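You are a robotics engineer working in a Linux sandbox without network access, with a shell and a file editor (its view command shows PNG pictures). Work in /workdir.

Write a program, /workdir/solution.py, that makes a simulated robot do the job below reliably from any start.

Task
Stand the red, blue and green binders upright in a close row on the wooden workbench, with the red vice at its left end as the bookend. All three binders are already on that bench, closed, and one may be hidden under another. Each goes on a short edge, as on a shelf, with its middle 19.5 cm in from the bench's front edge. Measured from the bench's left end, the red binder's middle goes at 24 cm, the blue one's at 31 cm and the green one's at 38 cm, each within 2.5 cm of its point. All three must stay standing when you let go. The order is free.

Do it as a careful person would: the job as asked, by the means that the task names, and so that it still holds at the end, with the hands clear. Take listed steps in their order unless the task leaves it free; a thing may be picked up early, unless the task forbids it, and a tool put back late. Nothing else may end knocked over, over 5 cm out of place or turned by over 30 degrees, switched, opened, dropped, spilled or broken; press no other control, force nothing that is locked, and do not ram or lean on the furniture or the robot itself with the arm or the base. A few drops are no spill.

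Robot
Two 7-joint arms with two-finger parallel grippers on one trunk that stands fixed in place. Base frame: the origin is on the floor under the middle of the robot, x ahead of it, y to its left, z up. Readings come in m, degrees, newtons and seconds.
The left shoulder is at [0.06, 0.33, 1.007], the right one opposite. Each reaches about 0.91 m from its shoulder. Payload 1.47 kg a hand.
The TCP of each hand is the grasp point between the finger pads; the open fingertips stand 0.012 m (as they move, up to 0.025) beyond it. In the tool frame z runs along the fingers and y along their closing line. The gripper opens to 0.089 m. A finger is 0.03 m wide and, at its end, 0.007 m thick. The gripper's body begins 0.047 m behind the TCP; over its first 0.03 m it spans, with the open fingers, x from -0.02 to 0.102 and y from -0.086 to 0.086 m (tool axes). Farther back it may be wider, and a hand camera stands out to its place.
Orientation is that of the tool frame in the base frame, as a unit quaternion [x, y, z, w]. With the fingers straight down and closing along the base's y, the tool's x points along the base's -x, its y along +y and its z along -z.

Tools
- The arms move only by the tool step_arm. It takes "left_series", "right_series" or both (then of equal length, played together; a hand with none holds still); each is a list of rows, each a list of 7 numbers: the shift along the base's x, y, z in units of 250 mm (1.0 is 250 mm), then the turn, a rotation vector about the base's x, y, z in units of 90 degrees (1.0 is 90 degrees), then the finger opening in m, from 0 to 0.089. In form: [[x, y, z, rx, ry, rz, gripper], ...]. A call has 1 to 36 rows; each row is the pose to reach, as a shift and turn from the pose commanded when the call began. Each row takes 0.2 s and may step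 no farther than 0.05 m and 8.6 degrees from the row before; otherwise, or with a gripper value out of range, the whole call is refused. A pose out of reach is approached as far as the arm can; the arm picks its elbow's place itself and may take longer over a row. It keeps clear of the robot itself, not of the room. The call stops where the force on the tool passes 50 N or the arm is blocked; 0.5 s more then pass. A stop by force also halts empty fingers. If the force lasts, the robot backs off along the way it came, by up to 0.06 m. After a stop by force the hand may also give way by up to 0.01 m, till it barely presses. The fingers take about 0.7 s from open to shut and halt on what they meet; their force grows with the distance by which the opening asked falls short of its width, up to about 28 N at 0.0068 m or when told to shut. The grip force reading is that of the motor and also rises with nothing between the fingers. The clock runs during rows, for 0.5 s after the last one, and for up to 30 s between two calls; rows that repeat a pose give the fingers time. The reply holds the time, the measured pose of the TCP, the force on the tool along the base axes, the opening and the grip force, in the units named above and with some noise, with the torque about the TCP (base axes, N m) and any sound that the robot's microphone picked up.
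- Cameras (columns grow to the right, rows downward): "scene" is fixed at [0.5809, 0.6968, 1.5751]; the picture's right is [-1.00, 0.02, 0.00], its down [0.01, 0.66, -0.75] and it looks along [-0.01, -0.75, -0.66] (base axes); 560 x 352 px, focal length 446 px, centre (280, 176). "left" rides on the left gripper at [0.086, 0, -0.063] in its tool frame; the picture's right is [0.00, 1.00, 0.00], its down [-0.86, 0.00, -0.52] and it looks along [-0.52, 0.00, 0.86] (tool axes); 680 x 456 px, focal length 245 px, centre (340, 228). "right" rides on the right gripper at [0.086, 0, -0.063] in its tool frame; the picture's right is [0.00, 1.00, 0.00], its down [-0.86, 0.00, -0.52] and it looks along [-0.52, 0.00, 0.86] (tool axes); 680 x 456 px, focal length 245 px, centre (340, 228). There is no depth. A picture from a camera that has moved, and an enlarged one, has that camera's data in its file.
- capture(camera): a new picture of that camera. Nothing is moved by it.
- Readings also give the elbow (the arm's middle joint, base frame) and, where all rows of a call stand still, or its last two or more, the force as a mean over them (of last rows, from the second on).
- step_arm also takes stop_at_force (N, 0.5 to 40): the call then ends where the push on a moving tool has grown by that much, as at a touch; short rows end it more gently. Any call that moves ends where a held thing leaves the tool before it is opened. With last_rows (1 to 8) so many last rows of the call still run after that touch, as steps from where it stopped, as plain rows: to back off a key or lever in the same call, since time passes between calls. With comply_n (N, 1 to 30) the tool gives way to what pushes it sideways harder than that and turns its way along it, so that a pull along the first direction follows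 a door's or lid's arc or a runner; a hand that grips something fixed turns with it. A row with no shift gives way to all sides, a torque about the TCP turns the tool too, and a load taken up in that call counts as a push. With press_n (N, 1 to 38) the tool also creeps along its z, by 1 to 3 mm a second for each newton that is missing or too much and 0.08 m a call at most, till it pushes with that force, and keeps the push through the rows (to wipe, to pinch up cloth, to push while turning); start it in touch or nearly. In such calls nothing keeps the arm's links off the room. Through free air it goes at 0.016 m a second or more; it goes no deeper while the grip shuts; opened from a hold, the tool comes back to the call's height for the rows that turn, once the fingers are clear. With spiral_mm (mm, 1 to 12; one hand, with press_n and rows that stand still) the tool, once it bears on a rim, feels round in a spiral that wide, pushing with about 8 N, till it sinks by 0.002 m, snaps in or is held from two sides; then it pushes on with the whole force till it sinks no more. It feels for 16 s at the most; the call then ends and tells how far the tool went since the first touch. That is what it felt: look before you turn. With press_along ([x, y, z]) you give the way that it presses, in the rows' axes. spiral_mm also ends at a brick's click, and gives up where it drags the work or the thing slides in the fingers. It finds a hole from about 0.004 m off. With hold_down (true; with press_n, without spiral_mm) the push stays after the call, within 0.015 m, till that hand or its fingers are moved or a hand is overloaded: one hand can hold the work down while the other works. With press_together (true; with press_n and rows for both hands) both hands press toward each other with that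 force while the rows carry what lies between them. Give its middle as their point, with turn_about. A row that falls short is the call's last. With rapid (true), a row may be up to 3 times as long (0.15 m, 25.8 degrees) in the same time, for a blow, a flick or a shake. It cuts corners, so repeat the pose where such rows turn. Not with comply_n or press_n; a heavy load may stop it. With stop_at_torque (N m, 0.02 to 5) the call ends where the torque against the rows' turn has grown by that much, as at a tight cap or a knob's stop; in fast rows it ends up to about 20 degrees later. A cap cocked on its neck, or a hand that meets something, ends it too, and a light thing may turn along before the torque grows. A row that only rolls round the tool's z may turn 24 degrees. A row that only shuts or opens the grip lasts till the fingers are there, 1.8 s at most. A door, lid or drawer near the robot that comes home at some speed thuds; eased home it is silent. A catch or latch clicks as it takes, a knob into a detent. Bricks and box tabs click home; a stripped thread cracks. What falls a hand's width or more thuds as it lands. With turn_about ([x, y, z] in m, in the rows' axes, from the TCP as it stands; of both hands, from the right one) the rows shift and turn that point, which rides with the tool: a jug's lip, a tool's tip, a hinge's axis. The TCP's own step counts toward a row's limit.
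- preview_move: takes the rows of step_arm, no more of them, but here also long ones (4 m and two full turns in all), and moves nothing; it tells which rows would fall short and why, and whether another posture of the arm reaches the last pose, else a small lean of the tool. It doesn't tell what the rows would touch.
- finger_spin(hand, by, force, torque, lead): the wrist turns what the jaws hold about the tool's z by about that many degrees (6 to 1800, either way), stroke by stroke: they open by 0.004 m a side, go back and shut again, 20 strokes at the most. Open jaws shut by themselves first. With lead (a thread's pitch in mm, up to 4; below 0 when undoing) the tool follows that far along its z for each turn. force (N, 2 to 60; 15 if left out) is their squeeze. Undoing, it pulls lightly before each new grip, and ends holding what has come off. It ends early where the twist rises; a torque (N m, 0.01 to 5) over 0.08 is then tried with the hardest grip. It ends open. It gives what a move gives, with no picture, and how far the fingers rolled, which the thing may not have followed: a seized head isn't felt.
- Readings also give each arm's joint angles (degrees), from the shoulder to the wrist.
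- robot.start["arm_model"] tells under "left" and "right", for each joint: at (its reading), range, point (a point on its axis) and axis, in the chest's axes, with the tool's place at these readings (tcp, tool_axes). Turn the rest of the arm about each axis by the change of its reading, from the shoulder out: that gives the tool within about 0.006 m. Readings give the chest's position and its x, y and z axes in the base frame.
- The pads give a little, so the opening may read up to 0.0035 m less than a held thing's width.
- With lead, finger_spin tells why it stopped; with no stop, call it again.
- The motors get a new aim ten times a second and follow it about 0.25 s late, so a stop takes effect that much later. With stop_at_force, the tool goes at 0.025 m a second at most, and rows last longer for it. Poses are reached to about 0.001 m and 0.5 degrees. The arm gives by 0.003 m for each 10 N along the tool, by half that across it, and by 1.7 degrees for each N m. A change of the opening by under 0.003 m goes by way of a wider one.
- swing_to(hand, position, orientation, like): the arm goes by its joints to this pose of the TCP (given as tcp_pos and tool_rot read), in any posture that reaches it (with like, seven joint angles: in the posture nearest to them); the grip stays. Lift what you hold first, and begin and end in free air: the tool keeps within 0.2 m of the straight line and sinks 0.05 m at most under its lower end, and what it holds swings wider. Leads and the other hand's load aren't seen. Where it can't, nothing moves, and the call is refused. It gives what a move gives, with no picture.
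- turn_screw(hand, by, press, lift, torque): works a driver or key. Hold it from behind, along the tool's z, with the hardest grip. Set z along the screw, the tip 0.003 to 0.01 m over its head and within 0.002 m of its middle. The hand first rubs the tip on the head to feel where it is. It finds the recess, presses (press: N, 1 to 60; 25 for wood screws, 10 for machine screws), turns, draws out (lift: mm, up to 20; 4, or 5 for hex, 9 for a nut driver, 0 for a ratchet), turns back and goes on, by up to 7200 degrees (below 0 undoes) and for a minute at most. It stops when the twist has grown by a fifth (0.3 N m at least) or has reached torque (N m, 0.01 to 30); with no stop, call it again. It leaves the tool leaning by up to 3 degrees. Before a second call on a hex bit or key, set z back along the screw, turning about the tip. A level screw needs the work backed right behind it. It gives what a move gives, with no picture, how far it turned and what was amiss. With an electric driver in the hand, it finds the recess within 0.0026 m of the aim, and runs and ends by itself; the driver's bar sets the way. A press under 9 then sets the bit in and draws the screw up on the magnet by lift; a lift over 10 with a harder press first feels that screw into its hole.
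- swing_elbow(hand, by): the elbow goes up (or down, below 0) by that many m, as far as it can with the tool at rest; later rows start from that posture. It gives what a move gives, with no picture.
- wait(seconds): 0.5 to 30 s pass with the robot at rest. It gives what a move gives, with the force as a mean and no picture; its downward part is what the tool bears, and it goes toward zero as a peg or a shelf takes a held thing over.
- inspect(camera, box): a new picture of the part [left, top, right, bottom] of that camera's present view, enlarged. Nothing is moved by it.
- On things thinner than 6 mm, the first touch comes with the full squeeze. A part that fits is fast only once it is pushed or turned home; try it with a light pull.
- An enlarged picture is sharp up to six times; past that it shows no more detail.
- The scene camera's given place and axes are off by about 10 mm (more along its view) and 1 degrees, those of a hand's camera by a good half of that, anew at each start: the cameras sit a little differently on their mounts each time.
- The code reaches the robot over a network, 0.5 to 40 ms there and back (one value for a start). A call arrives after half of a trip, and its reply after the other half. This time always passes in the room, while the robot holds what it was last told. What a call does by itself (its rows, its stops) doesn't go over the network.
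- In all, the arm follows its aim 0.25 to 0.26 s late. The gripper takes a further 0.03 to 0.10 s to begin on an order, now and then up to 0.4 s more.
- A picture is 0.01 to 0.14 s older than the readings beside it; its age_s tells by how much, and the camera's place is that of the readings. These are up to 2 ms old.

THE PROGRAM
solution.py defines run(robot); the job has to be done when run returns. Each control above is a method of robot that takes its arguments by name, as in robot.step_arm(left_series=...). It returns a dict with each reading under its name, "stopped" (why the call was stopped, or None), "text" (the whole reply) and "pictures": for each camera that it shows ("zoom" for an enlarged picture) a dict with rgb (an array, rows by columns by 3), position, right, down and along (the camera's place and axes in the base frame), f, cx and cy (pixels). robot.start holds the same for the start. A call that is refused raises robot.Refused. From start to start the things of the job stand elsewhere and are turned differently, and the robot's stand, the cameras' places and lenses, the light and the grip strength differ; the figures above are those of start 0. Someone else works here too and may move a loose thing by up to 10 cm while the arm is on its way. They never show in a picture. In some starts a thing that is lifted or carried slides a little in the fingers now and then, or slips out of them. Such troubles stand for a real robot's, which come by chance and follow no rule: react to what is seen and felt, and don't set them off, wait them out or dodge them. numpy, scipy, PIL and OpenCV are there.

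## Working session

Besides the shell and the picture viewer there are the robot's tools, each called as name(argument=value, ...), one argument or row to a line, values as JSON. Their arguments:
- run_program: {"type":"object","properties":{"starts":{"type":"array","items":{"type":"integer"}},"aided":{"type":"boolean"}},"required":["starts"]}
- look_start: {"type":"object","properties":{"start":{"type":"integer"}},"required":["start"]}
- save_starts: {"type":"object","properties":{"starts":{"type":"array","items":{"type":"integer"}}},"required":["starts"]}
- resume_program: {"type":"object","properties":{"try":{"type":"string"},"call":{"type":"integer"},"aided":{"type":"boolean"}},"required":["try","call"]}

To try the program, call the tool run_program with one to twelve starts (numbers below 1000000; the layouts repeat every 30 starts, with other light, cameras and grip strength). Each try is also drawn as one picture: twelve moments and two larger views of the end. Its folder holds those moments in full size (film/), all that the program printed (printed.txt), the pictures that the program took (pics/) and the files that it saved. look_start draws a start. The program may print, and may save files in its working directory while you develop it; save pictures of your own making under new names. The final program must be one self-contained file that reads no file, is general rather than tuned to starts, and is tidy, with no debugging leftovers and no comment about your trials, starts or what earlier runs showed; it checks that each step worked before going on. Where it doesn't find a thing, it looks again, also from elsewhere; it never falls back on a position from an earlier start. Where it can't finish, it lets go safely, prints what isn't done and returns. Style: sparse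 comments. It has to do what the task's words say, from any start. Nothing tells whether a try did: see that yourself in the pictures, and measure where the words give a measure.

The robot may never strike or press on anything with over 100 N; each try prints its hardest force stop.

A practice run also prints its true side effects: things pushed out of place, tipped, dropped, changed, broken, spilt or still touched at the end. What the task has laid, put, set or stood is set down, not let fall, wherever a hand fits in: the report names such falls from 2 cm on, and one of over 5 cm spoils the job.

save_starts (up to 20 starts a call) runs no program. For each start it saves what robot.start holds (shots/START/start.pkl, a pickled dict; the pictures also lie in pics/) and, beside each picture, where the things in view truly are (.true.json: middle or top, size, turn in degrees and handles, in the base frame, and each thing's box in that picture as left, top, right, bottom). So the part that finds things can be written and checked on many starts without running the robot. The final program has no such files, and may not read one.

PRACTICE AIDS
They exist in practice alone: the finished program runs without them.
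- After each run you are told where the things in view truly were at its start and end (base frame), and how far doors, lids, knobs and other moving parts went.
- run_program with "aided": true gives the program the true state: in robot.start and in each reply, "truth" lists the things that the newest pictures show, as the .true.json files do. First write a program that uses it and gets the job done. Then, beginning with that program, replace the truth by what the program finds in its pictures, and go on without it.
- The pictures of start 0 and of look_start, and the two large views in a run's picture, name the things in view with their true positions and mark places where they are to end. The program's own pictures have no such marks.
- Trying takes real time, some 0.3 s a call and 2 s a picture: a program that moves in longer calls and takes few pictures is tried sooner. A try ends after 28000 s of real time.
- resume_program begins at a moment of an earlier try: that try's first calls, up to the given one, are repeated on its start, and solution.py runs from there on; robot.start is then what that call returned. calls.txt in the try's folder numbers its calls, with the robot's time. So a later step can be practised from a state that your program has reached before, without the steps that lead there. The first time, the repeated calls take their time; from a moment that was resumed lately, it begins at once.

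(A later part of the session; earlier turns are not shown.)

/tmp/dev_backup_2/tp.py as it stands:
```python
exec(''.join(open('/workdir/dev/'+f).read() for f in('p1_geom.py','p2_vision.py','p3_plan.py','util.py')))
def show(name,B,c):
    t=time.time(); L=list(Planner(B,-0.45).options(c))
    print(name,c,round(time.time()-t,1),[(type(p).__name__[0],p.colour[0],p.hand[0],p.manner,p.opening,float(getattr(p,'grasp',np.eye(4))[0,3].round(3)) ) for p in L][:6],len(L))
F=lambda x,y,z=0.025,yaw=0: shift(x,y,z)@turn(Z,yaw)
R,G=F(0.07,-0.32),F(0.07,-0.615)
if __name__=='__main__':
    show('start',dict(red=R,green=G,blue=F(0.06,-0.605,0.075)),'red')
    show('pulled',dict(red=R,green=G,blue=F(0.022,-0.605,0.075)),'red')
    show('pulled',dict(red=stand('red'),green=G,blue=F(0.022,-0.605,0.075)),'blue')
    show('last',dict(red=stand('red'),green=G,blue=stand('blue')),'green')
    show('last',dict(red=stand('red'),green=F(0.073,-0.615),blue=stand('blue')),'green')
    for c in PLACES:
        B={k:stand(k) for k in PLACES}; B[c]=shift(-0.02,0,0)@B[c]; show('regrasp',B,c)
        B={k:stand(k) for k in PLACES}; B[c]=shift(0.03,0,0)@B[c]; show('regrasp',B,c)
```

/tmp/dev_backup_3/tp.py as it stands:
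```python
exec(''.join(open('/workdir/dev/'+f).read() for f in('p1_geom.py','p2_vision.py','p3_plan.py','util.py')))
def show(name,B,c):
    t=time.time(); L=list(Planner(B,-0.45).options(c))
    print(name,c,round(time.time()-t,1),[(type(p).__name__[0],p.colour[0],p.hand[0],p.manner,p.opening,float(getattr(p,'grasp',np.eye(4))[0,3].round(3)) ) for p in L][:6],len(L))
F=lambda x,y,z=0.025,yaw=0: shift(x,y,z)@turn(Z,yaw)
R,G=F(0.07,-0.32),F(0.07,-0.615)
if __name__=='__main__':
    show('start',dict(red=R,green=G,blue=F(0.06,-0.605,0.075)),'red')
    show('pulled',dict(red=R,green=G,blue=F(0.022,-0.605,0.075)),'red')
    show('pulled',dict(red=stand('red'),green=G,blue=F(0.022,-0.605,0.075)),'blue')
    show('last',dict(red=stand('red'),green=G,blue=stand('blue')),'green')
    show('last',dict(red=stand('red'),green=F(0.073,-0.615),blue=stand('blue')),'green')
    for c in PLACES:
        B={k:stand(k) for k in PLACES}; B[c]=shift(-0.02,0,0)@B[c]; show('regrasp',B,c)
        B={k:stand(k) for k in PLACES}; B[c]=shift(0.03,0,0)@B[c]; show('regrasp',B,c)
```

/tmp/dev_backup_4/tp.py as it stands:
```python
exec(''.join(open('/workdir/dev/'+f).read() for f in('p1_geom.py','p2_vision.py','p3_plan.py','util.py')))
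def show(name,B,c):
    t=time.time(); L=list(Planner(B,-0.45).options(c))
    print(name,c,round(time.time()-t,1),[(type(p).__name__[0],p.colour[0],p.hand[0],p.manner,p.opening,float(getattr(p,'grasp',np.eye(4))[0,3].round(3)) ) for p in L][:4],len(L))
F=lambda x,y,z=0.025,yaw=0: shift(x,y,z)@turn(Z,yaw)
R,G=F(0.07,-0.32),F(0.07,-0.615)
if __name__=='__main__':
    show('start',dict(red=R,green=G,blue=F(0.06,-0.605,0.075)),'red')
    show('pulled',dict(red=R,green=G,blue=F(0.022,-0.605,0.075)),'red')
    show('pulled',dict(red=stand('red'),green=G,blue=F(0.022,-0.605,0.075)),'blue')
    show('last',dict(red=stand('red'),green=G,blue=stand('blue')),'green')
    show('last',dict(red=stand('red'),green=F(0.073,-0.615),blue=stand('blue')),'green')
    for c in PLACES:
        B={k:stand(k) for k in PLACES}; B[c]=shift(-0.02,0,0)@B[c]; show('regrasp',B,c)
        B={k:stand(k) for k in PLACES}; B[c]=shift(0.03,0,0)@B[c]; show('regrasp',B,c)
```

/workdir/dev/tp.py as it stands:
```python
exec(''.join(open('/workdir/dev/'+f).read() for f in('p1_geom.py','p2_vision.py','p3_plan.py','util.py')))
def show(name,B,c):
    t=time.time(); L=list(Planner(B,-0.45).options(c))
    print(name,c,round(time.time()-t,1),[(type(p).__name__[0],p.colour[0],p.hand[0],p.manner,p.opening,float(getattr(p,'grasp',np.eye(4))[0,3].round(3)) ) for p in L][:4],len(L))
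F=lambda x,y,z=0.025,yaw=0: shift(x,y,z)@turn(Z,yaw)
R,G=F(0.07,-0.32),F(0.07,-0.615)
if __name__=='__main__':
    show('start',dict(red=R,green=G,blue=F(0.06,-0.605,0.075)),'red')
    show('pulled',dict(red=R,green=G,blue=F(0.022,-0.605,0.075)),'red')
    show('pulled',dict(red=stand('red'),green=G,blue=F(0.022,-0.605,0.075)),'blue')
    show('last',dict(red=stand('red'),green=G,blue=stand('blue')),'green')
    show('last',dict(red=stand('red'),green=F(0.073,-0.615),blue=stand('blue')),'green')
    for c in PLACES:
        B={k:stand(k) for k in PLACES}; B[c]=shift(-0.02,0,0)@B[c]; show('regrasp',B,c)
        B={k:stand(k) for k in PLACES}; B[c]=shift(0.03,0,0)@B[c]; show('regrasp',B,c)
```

```bash
cd /workdir; cat dev/p3_plan.py; cat dev/harness.py; cat dev/scen.sh
```

```text
# ---------------------------------------------------------------- plans

OPEN, NARROW, RELEASE = 0.089, 0.06, 0.008
FIRM, FINGERTIPS = (0.021, 0.018, 0.015, 0.012), (-0.012,)
OVERHANG, SKIM = 0.048, 0.002
TOUCHING, FREE = -0.0035, 0.003
LEVEL_HAND = pose(np.column_stack([Z, -Y, X]))
SIDE = {"left": 1, "right": -1}
# The outer binders go a little outward, to leave room for a finger.
AIMS = {colour: (x, y + wider) for (colour, (x, y)), wider in zip(PLACES.items(), (0.005, 0, -0.005))}


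def hand_pose(position, yaw, pitch, roll):
    """With all angles zero the fingers point into the bench and the camera is on top."""
    return shift(position) @ turn(Z, yaw) @ turn(Y, pitch) @ turn(X, roll) @ LEVEL_HAND


def lookout(eye, tilt=0, twist=0, rise=0):
    """The hand's pose that has its camera at `eye`, looking down."""
    return shift(eye) @ turn(X, tilt) @ turn(Z, twist) @ turn(Y, 58.8 - rise) @ LEVEL_HAND @ shift(-0.086, 0, 0.063)


POSTS = {"left": lookout((-0.05, -0.02, 0.53), -25, 0, 8), "right": lookout((-0.05, -0.88, 0.53), 25, 0, 8)}


def points_down(tool):
    return tool[2, 2] < -0.5


def route(hand, T):
    """From high up, where the wrist is well bent, to T by way of the air in front of the bench."""
    x, y, z = T[:3, 3]
    front, attitude = min(x, -0.08), pose(T[:3, :3])
    across = shift(front, -0.45 - 0.05 * SIDE[hand], 0.42) @ turn(Z, 15 * SIDE[hand])
    high = shift(front, y, 0.38) if points_down(T) else across
    return [high @ attitude, shift(front, y, min(z + 0.1, 0.3)) @ attitude, T]


def hand_skin(opening):
    inner, tip = opening / 2, 0.025 - 0.013 * (opening / OPEN) ** 3
    fingers = [grid((-0.015, 0.015), (-inner - thick, -inner, inner, inner + thick), [tip - back])
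               for back, thick in ((0, 0.007), (0.012, 0.015), (0.026, 0.015), (0.04, 0.015), (0.05, 0.022))]
    body = grid(np.linspace(-0.02, 0.102, 5), np.linspace(-inner - 0.042, inner + 0.042, 7), (-0.047, -0.077))
    wrist = grid((-0.045, 0, 0.045), (-0.06, 0, 0.06), np.linspace(-0.1, -0.3, 6))
    return np.concatenate(fingers + [body, wrist])


def is_clear(points, path, boxes, margin=TOUCHING):
    return gap(points, densify(path, 0.015, 5), boxes) > margin


def can_pass(path, boxes):
    """Whether a binder gets along the path, going no deeper into any box than where it starts."""
    return all(is_clear(SKIN, path, [box], min(0, gap(SKIN, path[:1], [box])) + TOUCHING) for box in boxes)


def is_flat(T):
    return lean(T, 2) < 3


def is_standing(T):
    return lean(T, 1) < 3 and underside(T) < 0.01


def lies_on(upper, lower):
    """Whether one binder covers more than the rim of another."""
    inside = Box(shift(0, 0, 0.02) @ lower, HALF - (0.012, 0.012, 0))
    return is_flat(lower) and underside(upper) > lower[2, 3] and gap(SKIN, [upper], [inside]) < 0


def upright(x, y, height, pitch=0):
    """A binder on its foot just over (x, y, height), tipped about the back edge of that foot."""
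    return shift(x + HALF[0], y, height + SKIM) @ turn(Y, pitch) @ shift(-HALF[0], 0, HALF[1]) @ turn(X, 90)


@dataclass
class Plan:
    colour: str
    hand: str
    manner: tuple
    opening: float
    entry: np.ndarray
    whole_way: list


@dataclass
class Carry(Plan):
    grasp: np.ndarray
    legs: list


@dataclass
class Push(Plan):
    poised: np.ndarray
    stroke: list
    direction: np.ndarray
    pressure: dict
    outcome: np.ndarray


def joined(legs):
    return [T for leg, _ in legs for T in leg]


def back_off(tool):
    return tool @ shift(0, 0, -0.06)


def lift_off(tool, direction):
    clear = shift(0.006 * Z - 0.012 * direction) @ tool
    return [clear, shift(0.07 * Z) @ clear]


class Planner:
    """Proposes moves in which neither hand nor binder meets anything, the best first."""

    def __init__(self, binders, robot_y):
        self.binders, self.robot_y = binders, robot_y

    def obstacles(self, colour):
        return [BENCH, VICE, BINS] + [Box(T) for other, T in self.binders.items() if other != colour]

    def options(self, colour):
        T = self.binders[colour]
        covers = [other for other, upper in self.binders.items() if lies_on(upper, T)]
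        for other in covers:
            # A cover that belongs nearer the vice is carried off in its own turn.
            if PLACES[other] < PLACES[colour]:
                yield from self.uncovering(colour, other)
        if not covers:
            for flip in FLIPS:
                yield from self.carries(colour, flip)
            yield from self.pulls(colour)

    def tracks(self, colour, T):
        """Ways to the binder's place, as legs, each with whether the binder can stand at its end.

        The grip can't hold a binder level by its edge, so the binder skims its support as it rolls upright,
        and steps down from another binder tipped, with its weight nearer under the fingers.
        """
        (x, y), (goal_x, goal_y) = T[:2, 3], AIMS[colour]
        height = 2 * HALF[2] * round(underside(T) / (2 * HALF[2]))
        pitch, lane = (25 if height > 0 else 0), max(x, 0.05)
        angles = Rotation.from_matrix(T[:3, :3]).as_euler("ZYX", degrees=True)
        angles[2] = (angles[2] + 90) % 360 - 90
        for aside in (0, -0.04, 0.04, -0.09):
            raised = upright(x if pitch else lane, y + aside, height, pitch)
            roll = []
            for share in np.linspace(0, 1, 7):
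                turned = angles + (np.array([0, pitch, 90]) - angles) * (share ** 2, share ** 2, share)
                centre = T[:2, 3] + share ** 2 * (raised[:2, 3] - T[:2, 3])
                roll.append(resting(pose(Rotation.from_euler("ZYX", turned, degrees=True).as_matrix()),
                                    *centre, height + SKIM))
            stages = [(roll[:3], False), (roll[3:5], False), (roll[5:], not pitch)]
            rolling = [(roll, True)] if is_standing(T) else stages
            slide = [([upright(lane, goal_y, 0)], True), ([upright(goal_x, goal_y, 0)], True)]
            if not pitch:
                yield rolling + slide
                continue
            for landing in goal_y - np.array([0.09, 0.04, 0]):
                step = [upright(lane, landing, height, pitch), upright(lane, landing, 0, pitch)]
                straighten = [upright(lane, landing, 0, share * pitch) for share in (0.5, 0)]
                yield rolling + [(step, False), (straighten, True)] + slide

    def carries(self, colour, flip):
        """The flip relabels the binder so that x points away from the robot and y to the end that is to be on top."""
        T, obstacles = self.binders[colour] @ flip, self.obstacles(colour)
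        if T[0, 0] < 0.6 or T[2, 1] < -0.05:
            return
        tracks = (legs for legs in self.tracks(colour, T) if can_pass([T] + joined(legs), obstacles[1:]))
        tracks = list(itertools.islice(tracks, 2))
        # How far toward the top, and how slanted.
        holds = [(0.07, 0), (0.07, -15)] if underside(T) > HALF[2] else [(0, 0), (0, -15), (0.03, -30), (0.07, -15)]
        if not is_level(T) and underside(T) < HALF[2]:
            # A leaning binder may have to be stood up by a low hold, and be moved on by another.
            holds += [(0, 15), (-0.05, 15), (-0.05, 30)]
            tracks += [legs[:3] for legs in tracks]
        # The hand on the side of the foot has the easier roll.
        hands = sorted(HANDS, key=lambda hand: SIDE[hand] * (T[1, 1] + T[1, 3] - self.robot_y))
        depths = (FIRM, FINGERTIPS) if is_standing(T) else (FIRM,)
        for bites, legs, hand, (up, slant) in itertools.product(depths, tracks, hands, holds):
            for grasp, opening in itertools.islice(self.grasps(hand, T, bites, up, slant, obstacles), 1):
                entry, carried = back_off(T @ grasp), [P @ grasp for P in joined(legs)]
                coming, going = route(hand, entry) + [T @ grasp], route(hand, back_off(carried[-1]))[::-1]
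                if (is_clear(hand_skin(2 * HALF[2]), carried, obstacles)
                        and is_clear(hand_skin(2 * HALF[2] + RELEASE), carried[-1:] + going, obstacles)):
                    yield Carry(colour, hand, (up, slant), opening, entry, coming + carried + going, flip @ grasp,
                                [([P @ flip for P in leg], steady) for leg, steady in legs])

    def grasps(self, hand, T, bites, up, slant, obstacles):
        """Holds on the front edge, the deepest first."""
        for bite, opening in itertools.product(bites, (OPEN, NARROW)):
            grasp = hand_pose((bite - HALF[0], up, 0), slant, 0, -90)
            coming = route(hand, back_off(T @ grasp)) + [T @ grasp]
            if (is_clear(hand_skin(2 * HALF[2]), [T @ grasp], obstacles, FREE)
                    and is_clear(hand_skin(opening), coming, obstacles + [Box(T)], FREE)):
                yield grasp, opening

    def supports(self, colour, T):
        return [lower for other, lower in self.binders.items() if other != colour and lies_on(T, lower)]

    def pulls(self, colour):
        """Draw a flat binder forward till a finger fits under its edge."""
        T = self.binders[colour]
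        ledge = min([0] + [Box(lower).corners()[:, 0].min() for lower in self.supports(colour, T)])
        k = np.argmax(np.abs(T[0, :2]))
        forward = -np.sign(T[0, k]) * T[:3, k]
        length = T[0, 3] + HALF[k] * forward[0] - ledge + OVERHANG
        if length > 0.002:
            length = max(length, 0.01)
            yield from self.pushes(colour, forward, length / -forward[0])
            yield from self.pushes(colour, -X, length)

    def uncovering(self, colour, cover):
        upper, lower = self.binders[cover], self.binders[colour]
        reach, offset = extent(upper)[1] + extent(lower)[1], upper[1, 3] - lower[1, 3]
        for side in sorted((-1, 1), key=lambda side: -side * offset):
            yield from self.pushes(cover, side * Y, reach - side * offset)

    def pushes(self, colour, direction, length):
        """Slide a flat binder with the open fingers: hooked down behind it, or else pressed on its cover."""
        T, obstacles = self.binders[colour], self.obstacles(colour)
        moved = shift(length * direction) @ T
        below = self.supports(colour, moved)
        borne = underside(T) < HALF[2] or any(Box(P).clearance(moved[:3, 3] - 0.05 * Z) < -0.02 for P in below)
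        balanced = np.mean([P[0, 3] for P in below + [moved]]) > 0.02
        if not (is_flat(T) and borne and balanced and can_pass([T, moved], obstacles[1:])):
            return
        k = np.argmax(np.abs(direction @ T[:3, :2]))
        back = -np.sign(direction @ T[:3, k]) * T[:3, k]
        hands = sorted(HANDS, key=lambda hand: SIDE[hand] * (self.robot_y - T[1, 3]))
        for (manner, pitch), hand in itertools.product((("hook", 65), ("hook", 55), ("drag", 60)), hands):
            if manner == "hook":
                poised = hand_pose(T[:3, 3] + (HALF[k] + 0.036) * back + 0.014 * Z,
                                   np.degrees(np.arctan2(back[1], back[0])), pitch, 0)
                stroke, pressure = [shift((0.012 + length) * direction) @ poised], {}
            else:
                poised = hand_pose(T[:3, 3] + 0.05 * Z, 0, pitch, 0)
                stroke = [poised] * 12 + [shift(length * direction) @ poised]
                pressure = {"press_n": 22, "press_along": [0, 0, -1]}
            entry, leaving = shift(0.055 * Z) @ poised, lift_off(stroke[-1], direction)
            way = [poised, stroke[-1]] + leaving + route(hand, leaving[-1])[::-1]
            if is_clear(hand_skin(OPEN), route(hand, entry) + way, obstacles):
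                # An arm that straightens fully can lock, so it must be able to reach a little farther.
                spare = shift(0.015 * X) @ entry
                yield Push(colour, hand, (manner, pitch), OPEN, entry, route(hand, spare) + way, poised, stroke,
                           direction, pressure, moved)

def shove(job, colour, length, dy=0, opening=OPEN, z=None, hand='right'):
    rig, T = job.rig, job.binders[colour]
    P = hand_pose((T[0, 3] - extent(T)[0] - 0.045, T[1, 3] + dy, T[2, 3] + 0.005 if z is None else z), 0, 10, 0)
    way = route(hand, P); rig.bring(hand, way[0]); rig.opening[hand] = opening
    rig.attempt(hand, way[1:]); rig.attempt(hand, [shift(0.045 - 0.018 + length, 0, 0) @ P], step=0.006)
    rig.attempt(hand, [P]); job.withdraw(hand)
def side(job, colour, direction, length):
    for plan in Planner(job.binders, inv(job.rig.bench)[1, 3]).pushes(colour, np.array(direction), length):
        if job.get_ready(plan):
            job.carry_out(plan); job.withdraw(plan.hand); return
    log('HARNESS no side plan')
SLIP, NOW = {}, []
_carry = Job.carry
def carry(self, plan): NOW.append(plan.colour); _carry(self, plan)
Job.carry = carry
_align = Job.align
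def align(self, hand, T, grasp):
    grasp = _align(self, hand, T, grasp)
    colour = NOW[-1]
    SLIP['n', colour] = SLIP.get(('n', colour), 0) + 1
    if SLIP.get(colour) == SLIP['n', colour]:
        log('HARNESS slip', colour)
        rig = self.rig; rig.grip(hand, OPEN)
        rig.attempt(hand, [rig.tool(hand) @ shift(0, 0, -0.07)], step=0.02, hold=0); rig.grip(hand, 0)
        raise Trouble('harness slip')
    return grasp
Job.align = align
_find = Job.find_workplace
def find(self):
    _find(self)
    todo = SCENARIOS.get(tuple(self.rig.robot.start['left_tcp_pos']))
    log('HARNESS', todo)
    if todo:
        self.survey(); job = self; before = dict(self.binders)
        exec(todo, globals(), {'job': self})
        log('HARNESS done')
Job.find_workplace = find

def prop(job, colour, x, y, roll, yaw=0, up=-0.06, slant=10):
    rig, T = job.rig, job.binders[colour]
    flip = min(FLIPS, key=lambda f: angle(T @ f, np.eye(4))); T = T @ flip
    g = hand_pose((0.018 - HALF[0], up, 0), slant, 0, -90)
    way = route('right', back_off(T @ g)); rig.bring('right', way[0]); rig.opening['right'] = OPEN
    rig.attempt('right', way[1:] + [T @ g]); rig.grip('right', 0)
    P = [resting(turn(X, r), *T[:2, 3], SKIM) for r in (10, 20, 30, 40, 50)] + [resting(turn(Z, yaw) @ turn(X, r), x, y, SKIM) for r in (50, roll + 5, roll + 1)]
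    rig.attempt('right', [Q @ g for Q in P], step=0.01, degrees=4)
    rig.grip('right', OPEN); rig.attempt('right', [back_off(rig.tool('right'))], step=0.015); job.withdraw('right')
_follow_align = Job.align
LOOSE = {}
def loose_align(self, hand, T, grasp):
    grasp = _follow_align(self, hand, T, grasp)
    colour = NOW[-1]
    if LOOSE.get(colour) == SLIP['n', colour]:
        log('HARNESS loose', colour); self.rig.grip(hand, OPEN); self.rig.grip(hand, 0)
    return grasp
Job.align = loose_align
#!/bin/sh
# usage: scen.sh START 'code' START 'code' ...
cd /workdir; python3 - "$@" <<'PY'
import sys,pickle
a=sys.argv[1:]
d={tuple(pickle.load(open(f'shots/{n}/start.pkl','rb'))['left_tcp_pos']):c for n,c in zip(a[::2],a[1::2])}
open('dev/scen.py','w').write('SCENARIOS = '+repr(d)+'\n')
PY
dev/build.sh dbg.py harness.py scen.py
```

```bash
cd /workdir; cat dev/p1_geom.py dev/p2_vision.py
```

```text
"""Stand the red, blue and green binders in a row beside the vice.

Poses are 4x4 matrices in the bench frame: its origin is the front left corner of the bench top,
x points into the bench, y to the left and z up. A binder's x runs from its open edge to its spine,
its y from foot to head, and its z through the covers.
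"""
import itertools
from collections import Counter
from dataclasses import dataclass

import cv2
import numpy as np
from numpy.linalg import inv, norm
from scipy.ndimage import map_coordinates
from scipy.optimize import least_squares
from scipy.spatial.transform import Rotation

X, Y, Z = np.eye(3)
HANDS = ("left", "right")
PLACES = {"red": (0.195, -0.24), "blue": (0.195, -0.31), "green": (0.195, -0.38)}
HALF = np.array([0.115, 0.145, 0.025])
BENCH_HEIGHT, BENCH_DEPTH, BENCH_LENGTH = 0.9, 0.65, 1.5


# ---------------------------------------------------------------- geometry

def pose(rotation=np.eye(3), position=(0, 0, 0)):
    T = np.eye(4)
    T[:3, :3], T[:3, 3] = rotation, position
    return T


def shift(x, y=None, z=None):
    return pose(position=x if y is None else (x, y, z))


def turn(axis, degrees):
    return pose(Rotation.from_rotvec(np.radians(degrees) * np.asarray(axis)).as_matrix())


def nudge(six):
    return pose(Rotation.from_rotvec(six[3:]).as_matrix(), six[:3])


def planar(three):
    return nudge([*three[:2], 0, 0, 0, three[2]])


def nudged(T, six):
    """T shifted, and turned about its own origin, along the frame's axes."""
    return pose(nudge(six)[:3, :3] @ T[:3, :3], T[:3, 3] + six[:3])


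def apply(T, points):
    return points @ T[:3, :3].T + T[:3, 3]


def rotvec(A, B):
    return Rotation.from_matrix(B[:3, :3] @ A[:3, :3].T).as_rotvec()


def distance(A, B):
    return norm(A[:3, 3] - B[:3, 3])


def angle(A, B):
    return np.degrees(norm(rotvec(A, B)))


def blend(A, B, share):
    rotation = Rotation.from_rotvec(share * rotvec(A, B)).as_matrix() @ A[:3, :3]
    return pose(rotation, A[:3, 3] + share * (B[:3, 3] - A[:3, 3]))


def densify(path, step, degrees):
    out = [path[0]]
    for A, B in zip(path, path[1:]):
        n = max(1, int(np.ceil(max(distance(A, B) / step, angle(A, B) / degrees))))
        out += [blend(A, B, k / n) for k in range(1, n + 1)]
    return out


def differs(A, B, metres, degrees):
    return distance(A, B) > metres or angle(A, B) > degrees


def grid(*ticks):
    return np.array(list(itertools.product(*ticks)), float)


def extent(T):
    """Half the size of a binder along the frame's axes."""
    return np.abs(T[..., :3, :3]) @ HALF


def underside(T):
    return T[2, 3] - extent(T)[2]


def resting(T, x, y, height):
    """The binder turned like T, over (x, y), with its lowest point at this height."""
    return pose(T[:3, :3], (x, y, height + extent(T)[2]))


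def lean(T, axis):
    """Degrees between one of a binder's axes and the vertical."""
    return np.degrees(np.arccos(min(1.0, abs(T[2, axis]))))


def levelled(T):
    """T turned the least that makes one of its axes vertical."""
    k = np.argmax(np.abs(T[2, :3]))
    axis = np.cross(T[:3, k] * np.sign(T[2, k]), Z)
    return pose(turn(axis / max(norm(axis), 1e-12), lean(T, k))[:3, :3] @ T[:3, :3], T[:3, 3])


def is_level(T):
    return angle(T, levelled(T)) < 6


class Box:
    def __init__(self, T, half=HALF):
        self.T, self.inverse, self.half = T, inv(T), np.asarray(half)

    @classmethod
    def between(cls, low, high):
        low, high = np.array(low), np.array(high)
        return cls(shift((low + high) / 2), (high - low) / 2)

    def corners(self):
        return apply(self.T, grid(*[(-1, 1)] * 3) * self.half)

    def clearance(self, points):
        out = np.abs(apply(self.inverse, points)) - self.half
        return norm(np.maximum(out, 0), axis=-1) + np.minimum(out.max(axis=-1), 0)

    def hides(self, eye, points):
        start = apply(self.inverse, eye)
        ray = apply(self.inverse, points) - start
        ray[np.abs(ray) < 1e-9] = 1e-9
        a, b = (-self.half - start) / ray, (self.half - start) / ray
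        enter, leave = np.minimum(a, b).max(axis=-1), np.maximum(a, b).min(axis=-1)
        return (enter < leave) & (enter < 0.99) & (leave > 0)


BENCH = Box.between((0, -BENCH_LENGTH, -0.3), (BENCH_DEPTH, 0, 0))
VICE = Box.between((-0.09, -0.168, 0), (0.125, -0.01, 0.125))
BINS = Box.between((0.38, -0.55, 0), (BENCH_DEPTH, 0, 0.16))

SKIN = grid(*[np.linspace(-h, h, 1 + round(h / 0.0125)) for h in HALF])
SKIN = SKIN[np.isclose(np.abs(SKIN), HALF).any(axis=1)]


def gap(points, poses, boxes):
    """The least distance from the points, carried through the poses, to any box."""
    cloud = np.concatenate([apply(T, points) for T in poses])
    return min((box.clearance(cloud).min() for box in boxes), default=np.inf)

# ---------------------------------------------------------------- pictures

GREY, DARK, WOOD, RED, BLUE, GREEN, UNSEEN = range(7)
LABELS = {"wood": WOOD, "red": RED, "blue": BLUE, "green": GREEN}
CONTRAST = {"wood": (1, 0, -1.15), "red": (1, -1.5, 0), "blue": (-1.5, 0, 1), "green": (-0.75, 1, -0.75)}
FACES = [(axis, side) for axis in range(3) for side in (-1, 1)]
PAGES = [(0, -1), (1, 1)]
COVER = 4 * HALF[0] * HALF[1]
FLIPS = [np.eye(4), turn(Y, 180), turn(X, 180), turn(Z, 180)]


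def face_samples(spacing):
    points, normals, areas, pages = [], [], [], []
    for axis, side in FACES:
        counts = [1 if k == axis else max(2, round(2 * HALF[k] / spacing)) for k in range(3)]
        ticks = [[side * HALF[k]] if k == axis else ((np.arange(n) + 0.5) * 2 / n - 1) * HALF[k]
                 for k, n in enumerate(counts)]
        face = list(grid(*ticks))
        points += face
        normals += [side * np.eye(3)[axis]] * len(face)
        areas += [4 * HALF.prod() / HALF[axis] / len(face)] * len(face)
        pages += [(axis, side) in PAGES] * len(face)
    return np.array(points), np.array(normals), np.array(areas), np.array(pages)


COARSE, FINE = face_samples(0.045), face_samples(0.012)


class Camera:
    """What is learnt about a hand camera: the error of its mount, and the gains that undo its colour cast."""

    def __init__(self, rgb):
        self.error = np.eye(4)
        colours = cv2.GaussianBlur(rgb, (0, 0), 1.5).reshape(-1, 3) + 4.0
        colours = colours[(colours[:, 1] > 50) & (colours.max(axis=1) < 250)]
        counts, ticks, _ = np.histogram2d(*np.log(colours[:, ::2] / colours[:, 1:2]).T, 140, [(-0.7, 0.7)] * 2)
        counts = cv2.GaussianBlur(counts, (0, 0), 3)
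        # The grey floor and the wood make two peaks, a fixed step apart in red and blue.
        both = counts * np.roll(counts, (-17, 22), axis=(0, 1))
        red, blue = (ticks[k] + 0.005 for k in np.unravel_index(both.argmax(), both.shape))
        self.gains = np.exp([-red, 0, -blue])


class View:
    def __init__(self, camera, picture):
        axes = Rotation.from_matrix(np.column_stack([picture[k] for k in ("right", "down", "along")]))
        self.camera, self.given = camera, pose(axes.as_matrix(), picture["position"])
        self.f, self.centre = picture["f"], np.array([picture["cx"], picture["cy"]]) - 0.5
        raw = cv2.GaussianBlur(np.float32(picture["rgb"]), (0, 0), 0.7)
        rgb, clipped = raw * np.float32(camera.gains), raw > 245
        self.contrast = {name: rgb @ np.float32(weights) for name, weights in CONTRAST.items()}
        r, g, b = np.moveaxis(rgb + 4, 2, 0)
        wood = np.where(clipped[..., 0], g > 1.08 * b, r > 1.27 * b) & ~clipped[..., 2]
        self.labels = np.select(
            [(r > 1.8 * g) & (r > 1.8 * b), (b > 1.35 * g) & (b > 1.8 * r), (g > 1.35 * r) & (g > 1.22 * b),
             r + g + b < 150, wood],
            [RED, BLUE, GREEN, DARK, WOOD], GREY)
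        self.place(np.eye(4))

    def place(self, bench):
        self.T = inv(bench) @ self.given @ self.camera.error
        self.eye = self.T[:3, 3]

    def project(self, points):
        local = (points - self.eye) @ self.T[:3, :3]
        return self.centre + self.f * local[..., :2] / np.maximum(local[..., 2:], 1e-3)

    def read(self, labels, pixels):
        col, row = np.moveaxis(np.rint(np.clip(pixels, -1, 9999)).astype(int), -1, 0)
        inside = (col >= 0) & (row >= 0) & (col < labels.shape[1]) & (row < labels.shape[0])
        return np.where(inside, labels[row * inside, col * inside], UNSEEN)

    def silhouette(self, box):
        outline = np.clip(self.project(box.corners()), -20000, 20000).astype(np.int32)
        return cv2.fillConvexPoly(np.zeros(self.labels.shape, np.uint8), cv2.convexHull(outline), 1) > 0

    def lookalikes(self, name):
        """Where the vice or the bins may have a binder's colour."""
        return (self.labels == LABELS[name]) & (self.silhouette(BINS) | (self.silhouette(VICE) & (name == "red")))

    def find_edge(self, name, at, normal, reach):
        """Where the named colour ends along the normals through these pixels, and whether it does."""
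        steps = np.arange(-reach - 4, reach + 4.01, 0.5)
        line = at[:, None] + steps[:, None] * normal[:, None]
        labels = self.read(self.labels, line)
        own, seen = labels == LABELS[name], labels != UNSEEN
        k = np.arange(8, len(steps) - 8)
        ends = (own[:, k] & own[:, k - 2] & own[:, k - 4] & ~own[:, k + 1] & ~own[:, k + 3] & ~own[:, k + 5]
                & seen[:, k + 8])
        best = k[np.argmin(np.where(ends, np.abs(steps[k]), np.inf), axis=1)]
        profile = map_coordinates(self.contrast[name], [line[..., 1], line[..., 0]], order=1, mode="nearest")
        window = best[:, None] + np.arange(-6, 7)
        fall = np.maximum(np.take_along_axis(-np.gradient(profile, axis=1), window, 1), 0) ** 3 + 1e-9
        offset = (fall * steps[window]).sum(axis=1) / fall.sum(axis=1)
        return at + offset[:, None] * normal, ends.any(axis=1)


class Edges:
    """Points on a thing's edges, paired with the places where the views show these edges."""

    def __init__(self):
        self.parts, self.expected = [], np.zeros(3)

    def add(self, view, name, labels, T, points, run, inward, reach, boxes):
        world, inward = apply(T, points), T[:3, :3] @ inward
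        at = view.project(world)
        normal = (view.project(world + 0.002 * T[:3, run]) - at) @ np.array([[0, 1], [-1, 0]])
        normal /= np.maximum(norm(normal, axis=1, keepdims=True), 1e-9)
        scale = np.sum(normal * (at - view.project(world + 0.002 * inward)), axis=1, keepdims=True) / 0.002
        normal *= np.where(scale < 0, -1, 1)
        # An edge can be found only where a few pixels of the face beside it show.
        strip = 5 / np.maximum(np.abs(scale), 1)
        visible = (strip[:, 0] < 0.04) & (view.read(view.labels, at) != UNSEEN)
        for box in boxes:
            visible &= ~box.hides(view.eye, world) & ~box.hides(view.eye, world + strip * inward)
        pixels, found = view.find_edge(name, at, normal, reach)
        self.expected[run] += np.sum(visible & (found | (view.read(labels, at + 3 * normal) != UNSEEN)))
        keep = found & visible
        if keep.sum() >= 2:
            self.parts.append((view, points[keep], pixels[keep], normal[keep], run))

    def misses(self, T):
        return np.concatenate([np.zeros(0)] + [np.sum((view.project(apply(T, points)) - pixels) * normals, axis=1)
                                               for view, points, pixels, normals, _ in self.parts])

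    def met(self, T, pixels=1.2):
        """The share of edge points that lie where T puts them, along x or y, whichever is worse."""
        runs = np.array([run for _, points, _, _, run in self.parts for _ in points], int)
        hits = np.bincount(runs, np.abs(self.misses(T)) < pixels, 3)
        return (hits / np.maximum(self.expected, 8))[:2].min()


def bench_edges(views, binders, reach):
    edges, boxes = Edges(), binders + [VICE, BINS]
    front, end = np.outer(np.arange(0.2, 1.4, 0.01), -Y), np.outer(np.arange(0.14, 0.4, 0.005), X)
    for view in views:
        # Seen from outside, the wood of the top runs on down the side of the slab.
        if view.eye[0] > -0.015:
            edges.add(view, "wood", view.labels, np.eye(4), front, 1, X, reach, boxes)
        if view.eye[1] < 0.015:
            edges.add(view, "wood", view.labels, np.eye(4), end, 0, -Y, reach, boxes)
    return edges


def find_bench(views):
    """The bench's rough pose in the base frame, or None."""
    cell = 0.005
    xs, ys = np.arange(0.2, 1.6, cell), np.arange(1.1, -1.6, -cell)
    plane = grid(xs, ys, [BENCH_HEIGHT]).reshape(len(xs), len(ys), 3)
    size = (round(BENCH_LENGTH / cell), round(BENCH_DEPTH / cell))
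    best, bench = 0.1 / cell ** 2, None
    for view in views:
        view.place(np.eye(4))
    for yaw in np.arange(-10, 10.1, 0.5):
        labels = np.array([view.read(view.labels, view.project(apply(turn(Z, yaw), plane))) for view in views])
        votes = np.float32((labels == WOOD).sum(axis=0) - (labels == GREY).sum(axis=0))
        total = cv2.boxFilter(votes, -1, size, anchor=(0, 0), normalize=False, borderType=cv2.BORDER_CONSTANT)
        if total.max() > best:
            best, corner = total.max(), plane[np.unravel_index(total.argmax(), total.shape)]
            bench = turn(Z, yaw) @ shift(corner)
    return bench


def best_of(rated):
    return max(rated, key=lambda entry: entry[0])[1] if rated else None


def labelled_like(T, like):
    return min((T @ flip for flip in FLIPS), key=lambda option: angle(option, like))


def at_rest(T):
    level, thickness = levelled(T), 2 * HALF[2]
    return resting(level, *T[:2, 3], thickness * max(0, round(underside(level) / thickness)))


class Search:
    """Looks for one binder: roughly by the areas of its colour, then exactly by its edges."""

    # Roll, pitch, height of the support and doubt about the roll.
    RESTING = [(0, 0, 0, 0), (0, 0, 0.05, 0), (0, 0, 0.1, 0), (90, 0, 0, 0), (90, 0, 0.05, 0), (0, 90, 0, 0)]
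    LEANING = [(45, 0, 0, 25), (135, 0, 0, 25)]

    def __init__(self, views, colour, binders):
        self.views, self.colour = views, colour
        self.others = [Box(T) for other, T in binders.items() if other != colour]
        self.labels = [np.where(view.lookalikes(colour), UNSEEN, view.labels) for view in views]
        self.random = np.random.default_rng(0)
        # What each label is worth on a cover, on any narrow side, and on the pages.
        self.worth = np.array([[-0.6, -0.2, -1.5, -0.6, -0.6, -0.6, 0],
                               [0.0, -0.2, -1.5, -0.6, -0.6, -0.6, 0],
                               [0.3, -0.2, -0.5, -0.6, -0.6, -0.6, 0]])
        self.worth[:, LABELS[colour]] = 1, 1, -1

    def score(self, poses, exact=False):
        """In covers seen squarely; `exact` tells the pages from the spine and foot."""
        points, normals, areas, pages = FINE if exact else COARSE
        kind = 2 * pages if exact else 1 * (normals[:, 2] == 0)
        axes = np.swapaxes(poses[:, :3, :3], 1, 2)
        points, normals = points @ axes + poses[:, None, :3, 3], normals @ axes
        total = np.zeros(len(poses))
        for view, labels in zip(self.views, self.labels):
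            ray = view.eye - points
            weight = areas * np.sum(ray * normals, axis=-1) * 0.25 / norm(ray, axis=-1) ** 3
            which, sample = np.nonzero(weight > 0)
            facing = points[which, sample]
            worth = self.worth[kind[sample], view.read(labels, view.project(facing))]
            for box in self.others:
                worth[box.hides(view.eye, facing)] = 0
            total += np.bincount(which, worth * weight[which, sample], len(poses))
        return total / COVER

    def spills(self, T):
        """Whether patches of the binder's colour run on beyond T."""
        area = 0
        for view, labels in zip(self.views, self.labels):
            core, whole = (view.silhouette(Box(T, HALF + margin)) for margin in (-0.005, 0.007))
            patches = cv2.connectedComponents(np.uint8(labels == LABELS[self.colour]))[1]
            beyond = np.isin(patches, np.unique(patches[core & (patches > 0)])) & ~whole
            area += beyond.sum() * (norm(T[:3, 3] - view.eye) / view.f) ** 2
        return area > 0.02 * COVER

    def climb(self, poses, rows, spread):
        rows = rows + self.random.normal(size=rows.shape) * spread
        for _ in range(9):
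            best = rows[np.argsort(-self.score(poses(rows)))[:20]]
            spread = 0.68 * spread
            rows = np.vstack([best, np.repeat(best, 12, axis=0) + self.random.normal(size=(240, len(spread))) * spread])
        return poses(best[:1])[0]

    def guesses(self, ways):
        """The best-scoring pose for each way that a binder can lie."""
        for roll, pitch, height, doubt in ways:
            def poses(rows):
                T = np.tile(np.eye(4), (len(rows), 1, 1))
                T[:, :3, :3] = Rotation.from_euler("ZYX", rows[:, 2:], degrees=True).as_matrix()
                T[:, :2, 3], T[:, 2, 3] = rows[:, :2], height + extent(T)[:, 2]
                return T

            level = height + extent(turn(Y, pitch) @ turn(X, roll))[2]
            spots = self.random.uniform((-0.15, -1.25, level), (0.45, -0.05, level), (20000, 3))
            votes = sum(view.read(labels, view.project(spots)) == LABELS[self.colour]
                        for view, labels in zip(self.views, self.labels))
            if votes.sum() >= 10:
                count = 1500 if doubt else 600
                seeds = spots[self.random.choice(len(spots), count, p=votes ** 2 / np.sum(votes ** 2)), :2]
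                rows = np.column_stack([seeds, self.random.uniform(-90, 90, count), np.tile([pitch, roll], (count, 1))])
                yield self.climb(poses, rows, np.array([0.05, 0.05, 20, 0.25 * doubt, doubt]))

    def likeliest(self, *poses):
        """The best-scoring of the poses, each taken every way round."""
        options = np.array([T @ flip for T in poses for flip in FLIPS])
        return options[np.argmax(self.score(options, True) - 1e-5 * np.array([angle(T, poses[0]) for T in options]))]

    def edges(self, T, reach):
        edges = Edges()
        for view, labels in zip(self.views, self.labels):
            eye = apply(inv(T), view.eye)
            facing = [(axis, side) for axis, side in FACES if side * eye[axis] > HALF[axis]]
            coloured = [face for face in facing if face not in PAGES]
            for (axis, side), (border, sign) in itertools.product(coloured, FACES):
                if border == axis or (border, sign) in coloured:
                    continue
                # The covers are rounded, and the pages begin a cover's thickness in.
                deep, short = (0.004, 0.001) if (border, sign) in facing else (0.0015, 0.0015)
                run = 3 - axis - border
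                points = np.zeros((int(HALF[run] / 0.004), 3))
                points[:, axis], points[:, border] = side * (HALF[axis] - deep), sign * (HALF[border] - short)
                points[:, run] = np.linspace(0.007 - HALF[run], HALF[run] - 0.007, len(points))
                edges.add(view, self.colour, labels, T, points, run, -sign * np.eye(3)[border], reach,
                          self.others + [VICE])
        return edges

    def fit(self, T, plane=None):
        """Fit to the edges, freely or keeping to the xy plane of a frame. Gives the pose and the share met."""
        axes = np.kron(np.eye(2), np.eye(3) if plane is None else plane[:3, :3])
        stiffness = (40, 40, 40, 8, 8, 8) if plane is None else (40, 40, 2000, 400, 400, 8)
        for reach in (9, 5, 3):
            edges, start = self.edges(T, reach), T

            def misses(x):
                return np.concatenate([edges.misses(nudged(start, axes @ x)), stiffness * x])

            T = nudged(start, axes @ least_squares(misses, np.zeros(6), loss="cauchy", f_scale=reach / 4,
                                                   x_scale=0.01).x)
        return T, edges.met(T)

    def settle(self, T):
        """The fitted pose near T: square on its support, unless the edges clearly say otherwise."""
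        T = self.likeliest(T)
        best, met = T, -1
        for flip in FLIPS:
            if met < 0.85:
                square, share = self.fit(at_rest(T @ flip), np.eye(4))
                if share > met + 0.15:
                    best, met = at_rest(square), share
        if met < 0.85 or not self.can_rest(best):
            loose, share = self.fit(best if is_level(T) else T)
            if (share > met + 0.15 or not self.can_rest(best)) and not is_level(loose) and self.can_rest(loose):
                return loose, share
        return best, met

    def can_rest(self, T):
        """It must not be inside another binder, and something, seen or not, must bear it."""
        if gap(SKIN, [T], self.others + [BENCH]) < -0.012:
            return False
        if not is_level(T):
            return underside(T) < 0.06 and gap(SKIN, [T], self.others + [VICE, BINS]) < 0.012
        below = np.array([*T[:2, 3], underside(T) - HALF[2]])
        return below[2] < 0 or len(self.others) < 2 or any(box.clearance(below) < 0.015 for box in self.others)

    def rough(self):
        """The pose of a binder that is at rest and in plain view, or None. The cameras may be a little off."""
        rated = []
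        for T in self.guesses(self.RESTING):
            T = self.likeliest(T)
            if self.score(T[None], True)[0] > 0.2 * len(self.views):
                T = at_rest(self.fit(T, np.eye(4))[0])
                rated.append((self.score(T[None], True)[0] / len(self.views) + self.edges(T, 9).met(T, 4), T))
        return best_of(rated)

    def locate(self, expected, thorough):
        """The binder's pose, or None where the views don't settle it."""
        found = []
        if expected is not None:
            T, met = self.settle(expected)
            if met > 0.5 and not self.spills(T):
                return T
            if not thorough and not self.spills(expected):
                return None
            found.append((T, met))
        found += [self.settle(T) for T in self.guesses(self.RESTING + self.LEANING)]
        rated = [(self.score(T[None], True)[0] + 0.2 * met + 0.03 * is_level(T), T) for T, met in found
                 if met > 0.4 and self.can_rest(T) and not self.spills(T)]
        return best_of(rated)

    def track(self, expected):
        """The pose of a held binder, which can only slide and pivot between the pads, or None."""
        def poses(rows):
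            return np.array([expected @ planar(row) for row in rows])

        def fitted(start):
            rated = []
            for T in (start, self.likeliest(start)):
                T, met = self.fit(T, expected)
                slip = inv(expected) @ labelled_like(T, expected)
                held = expected @ planar([*slip[:2, 3], rotvec(np.eye(4), slip)[2]])
                if met > 0.6 and abs(slip[2, 3]) < 0.006 and underside(held) > -0.008 and not self.spills(T):
                    rated.append((self.score(T[None], True)[0] + 0.2 * met, held))
            return rated

        guess = self.climb(poses, np.zeros((400, 3)), np.array([0.025, 0.025, 0.25]))
        return best_of(fitted(expected) + fitted(guess))


def calibrate(views, cameras, bench, binders):
    """Fit the cameras' mounts, the bench and the binders together. Gives the bench, or None if it fits badly."""
    for reach in (14, 9, 5, 3, 3):
        for view in views:
            view.place(bench)
        rim, outlines = bench_edges(views, [Box(T) for T in binders.values()], reach), {}
        for colour, T in binders.items():
            search = Search(views, colour, binders)
            binders[colour] = search.likeliest(T)
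            outlines[colour] = search.edges(binders[colour], reach)
        errors, start, poses = [camera.error for camera in cameras], bench, dict(binders)

        def misses(x):
            nonlocal bench
            bench = start @ planar(x[:3])
            for camera, error, six in zip(cameras, errors, x[3:15].reshape(2, 6)):
                camera.error = error @ nudge(six)
            for view in views:
                view.place(bench)
            for (colour, T), three in zip(poses.items(), x[15:].reshape(-1, 3)):
                binders[colour] = nudged(T, [*three[:2], 0, 0, 0, three[2]])
            return np.concatenate([rim.misses(np.eye(4)), 30 * x] + [outlines[c].misses(binders[c]) for c in poses])

        misses(least_squares(misses, np.zeros(15 + 3 * len(poses)), loss="cauchy", f_scale=reach / 4,
                             x_scale=0.01, max_nfev=20).x)
    agreed = rim.met(np.eye(4)) > 0.35 and all(outlines[c].met(T) > 0.5 for c, T in binders.items())
    return bench if agreed else None
```

```bash
cd /workdir; cat dev/tp3.py | head -40; timeout 500 python3 dev/tp.py 2>&1 | tail -20
```

```text
exec(open('/workdir/dev/tp.py').read().split("if __name__")[0])
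def P(p,a): return pose(Rotation.from_euler('ZYX',a,degrees=True).as_matrix(),np.array(p)/1000)
Bl=F(0.017,-0.608,0.075)
show('propped',dict(red=P((45,-304,25),(1,0,0)),green=G,blue=Bl),'red')
show('leaning',dict(red=P((49,-280,89),(26,0,28)),green=G,blue=Bl),'red')
show('leaning0',dict(red=P((70,-250,100),(0,0,33)),green=G,blue=Bl),'red')
show('leaning1',dict(red=P((110,-230,110),(-10,0,40)),green=G,blue=Bl),'red')
show('yawed',dict(red=P((60,-315,25),(13,0,0)),green=G,blue=Bl),'red')
show('yawed-',dict(red=P((60,-315,25),(-13,0,0)),green=G,blue=Bl),'red')
show('back',dict(red=P((110,-310,25),(3,0,0)),green=G,blue=Bl),'red')
show('on green',dict(red=stand('red'),green=G,blue=P((28,-607,195),(0,0,90))),'blue')
show('blue left',dict(red=stand('red'),green=G,blue=P((60,-520,75),(0,0,0))),'blue')
show('blue lean',dict(red=stand('red'),green=G,blue=P((60,-420,61),(0,0,-14.5))),'blue')
show('blue lean on red',dict(red=stand('red'),green=G,blue=P((60,-370,130),(0,0,55))),'blue')
show('green lean on blue',dict(red=stand('red'),blue=stand('blue'),green=P((70,-450,125),(0,0,50))),'green')
show('green near',dict(red=stand('red'),blue=stand('blue'),green=P((70,-490,25),(0,0,0))),'green')
show('leaning2',dict(red=P((70,-226,111),(0,0,39)),green=G,blue=Bl),'red')
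show('leaning3',dict(red=P((90,-250,100),(0,0,33)),green=G,blue=Bl),'red')
start red 0.9 [('C', 'r', 'r', (0, 0), 0.089, -0.097), ('C', 'r', 'r', (0, -15), 0.089, -0.1), ('C', 'r', 'l', (0, 0), 0.089, -0.097), ('C', 'r', 'l', (0, -15), 0.089, -0.1)] 20
pulled red 1.1 [('C', 'r', 'r', (0, 0), 0.089, -0.097), ('C', 'r', 'r', (0, -15), 0.089, -0.1), ('C', 'r', 'l', (0, 0), 0.089, -0.097), ('C', 'r', 'l', (0, -15), 0.089, -0.1)] 20
pulled blue 1.3 [('C', 'b', 'r', (0.07, 0), 0.089, -0.094), ('C', 'b', 'r', (0.07, -15), 0.089, -0.097), ('C', 'b', 'l', (0.07, 0), 0.089, -0.094), ('C', 'b', 'l', (0.07, -15), 0.089, -0.097)] 16
last green 1.9 [('C', 'g', 'r', (0, 0), 0.089, -0.097), ('C', 'g', 'r', (0, -15), 0.089, -0.1), ('C', 'g', 'r', (0.07, -15), 0.089, -0.1), ('C', 'g', 'l', (0, 0), 0.089, -0.097)] 36
last green 1.5 [('C', 'g', 'r', (0, 0), 0.089, -0.1), ('C', 'g', 'r', (0, -15), 0.089, -0.103), ('C', 'g', 'r', (0.07, -15), 0.089, -0.103), ('C', 'g', 'l', (0, 0), 0.089, -0.1)] 36
regrasp red 1.4 [('C', 'r', 'r', (0, -15), 0.089, -0.127), ('C', 'r', 'r', (0.07, -15), 0.089, -0.127), ('C', 'r', 'l', (0, -15), 0.089, -0.127), ('C', 'r', 'l', (0.07, -15), 0.089, -0.127)] 8
regrasp red 0.3 [] 0
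regrasp blue 0.6 [('C', 'b', 'r', (0, 0), 0.089, -0.127), ('C', 'b', 'r', (0, -15), 0.089, -0.127), ('C', 'b', 'r', (0.07, -15), 0.089, -0.127), ('C', 'b', 'l', (0, 0), 0.089, -0.127)] 6
regrasp blue 0.2 [] 0
regrasp green 1.1 [('C', 'g', 'r', (0, 0), 0.089, -0.127), ('C', 'g', 'r', (0, -15), 0.089, -0.127), ('C', 'g', 'r', (0.07, -15), 0.089, -0.127), ('C', 'g', 'l', (0, 0), 0.089, -0.127)] 12
regrasp green 0.3 [] 0
```

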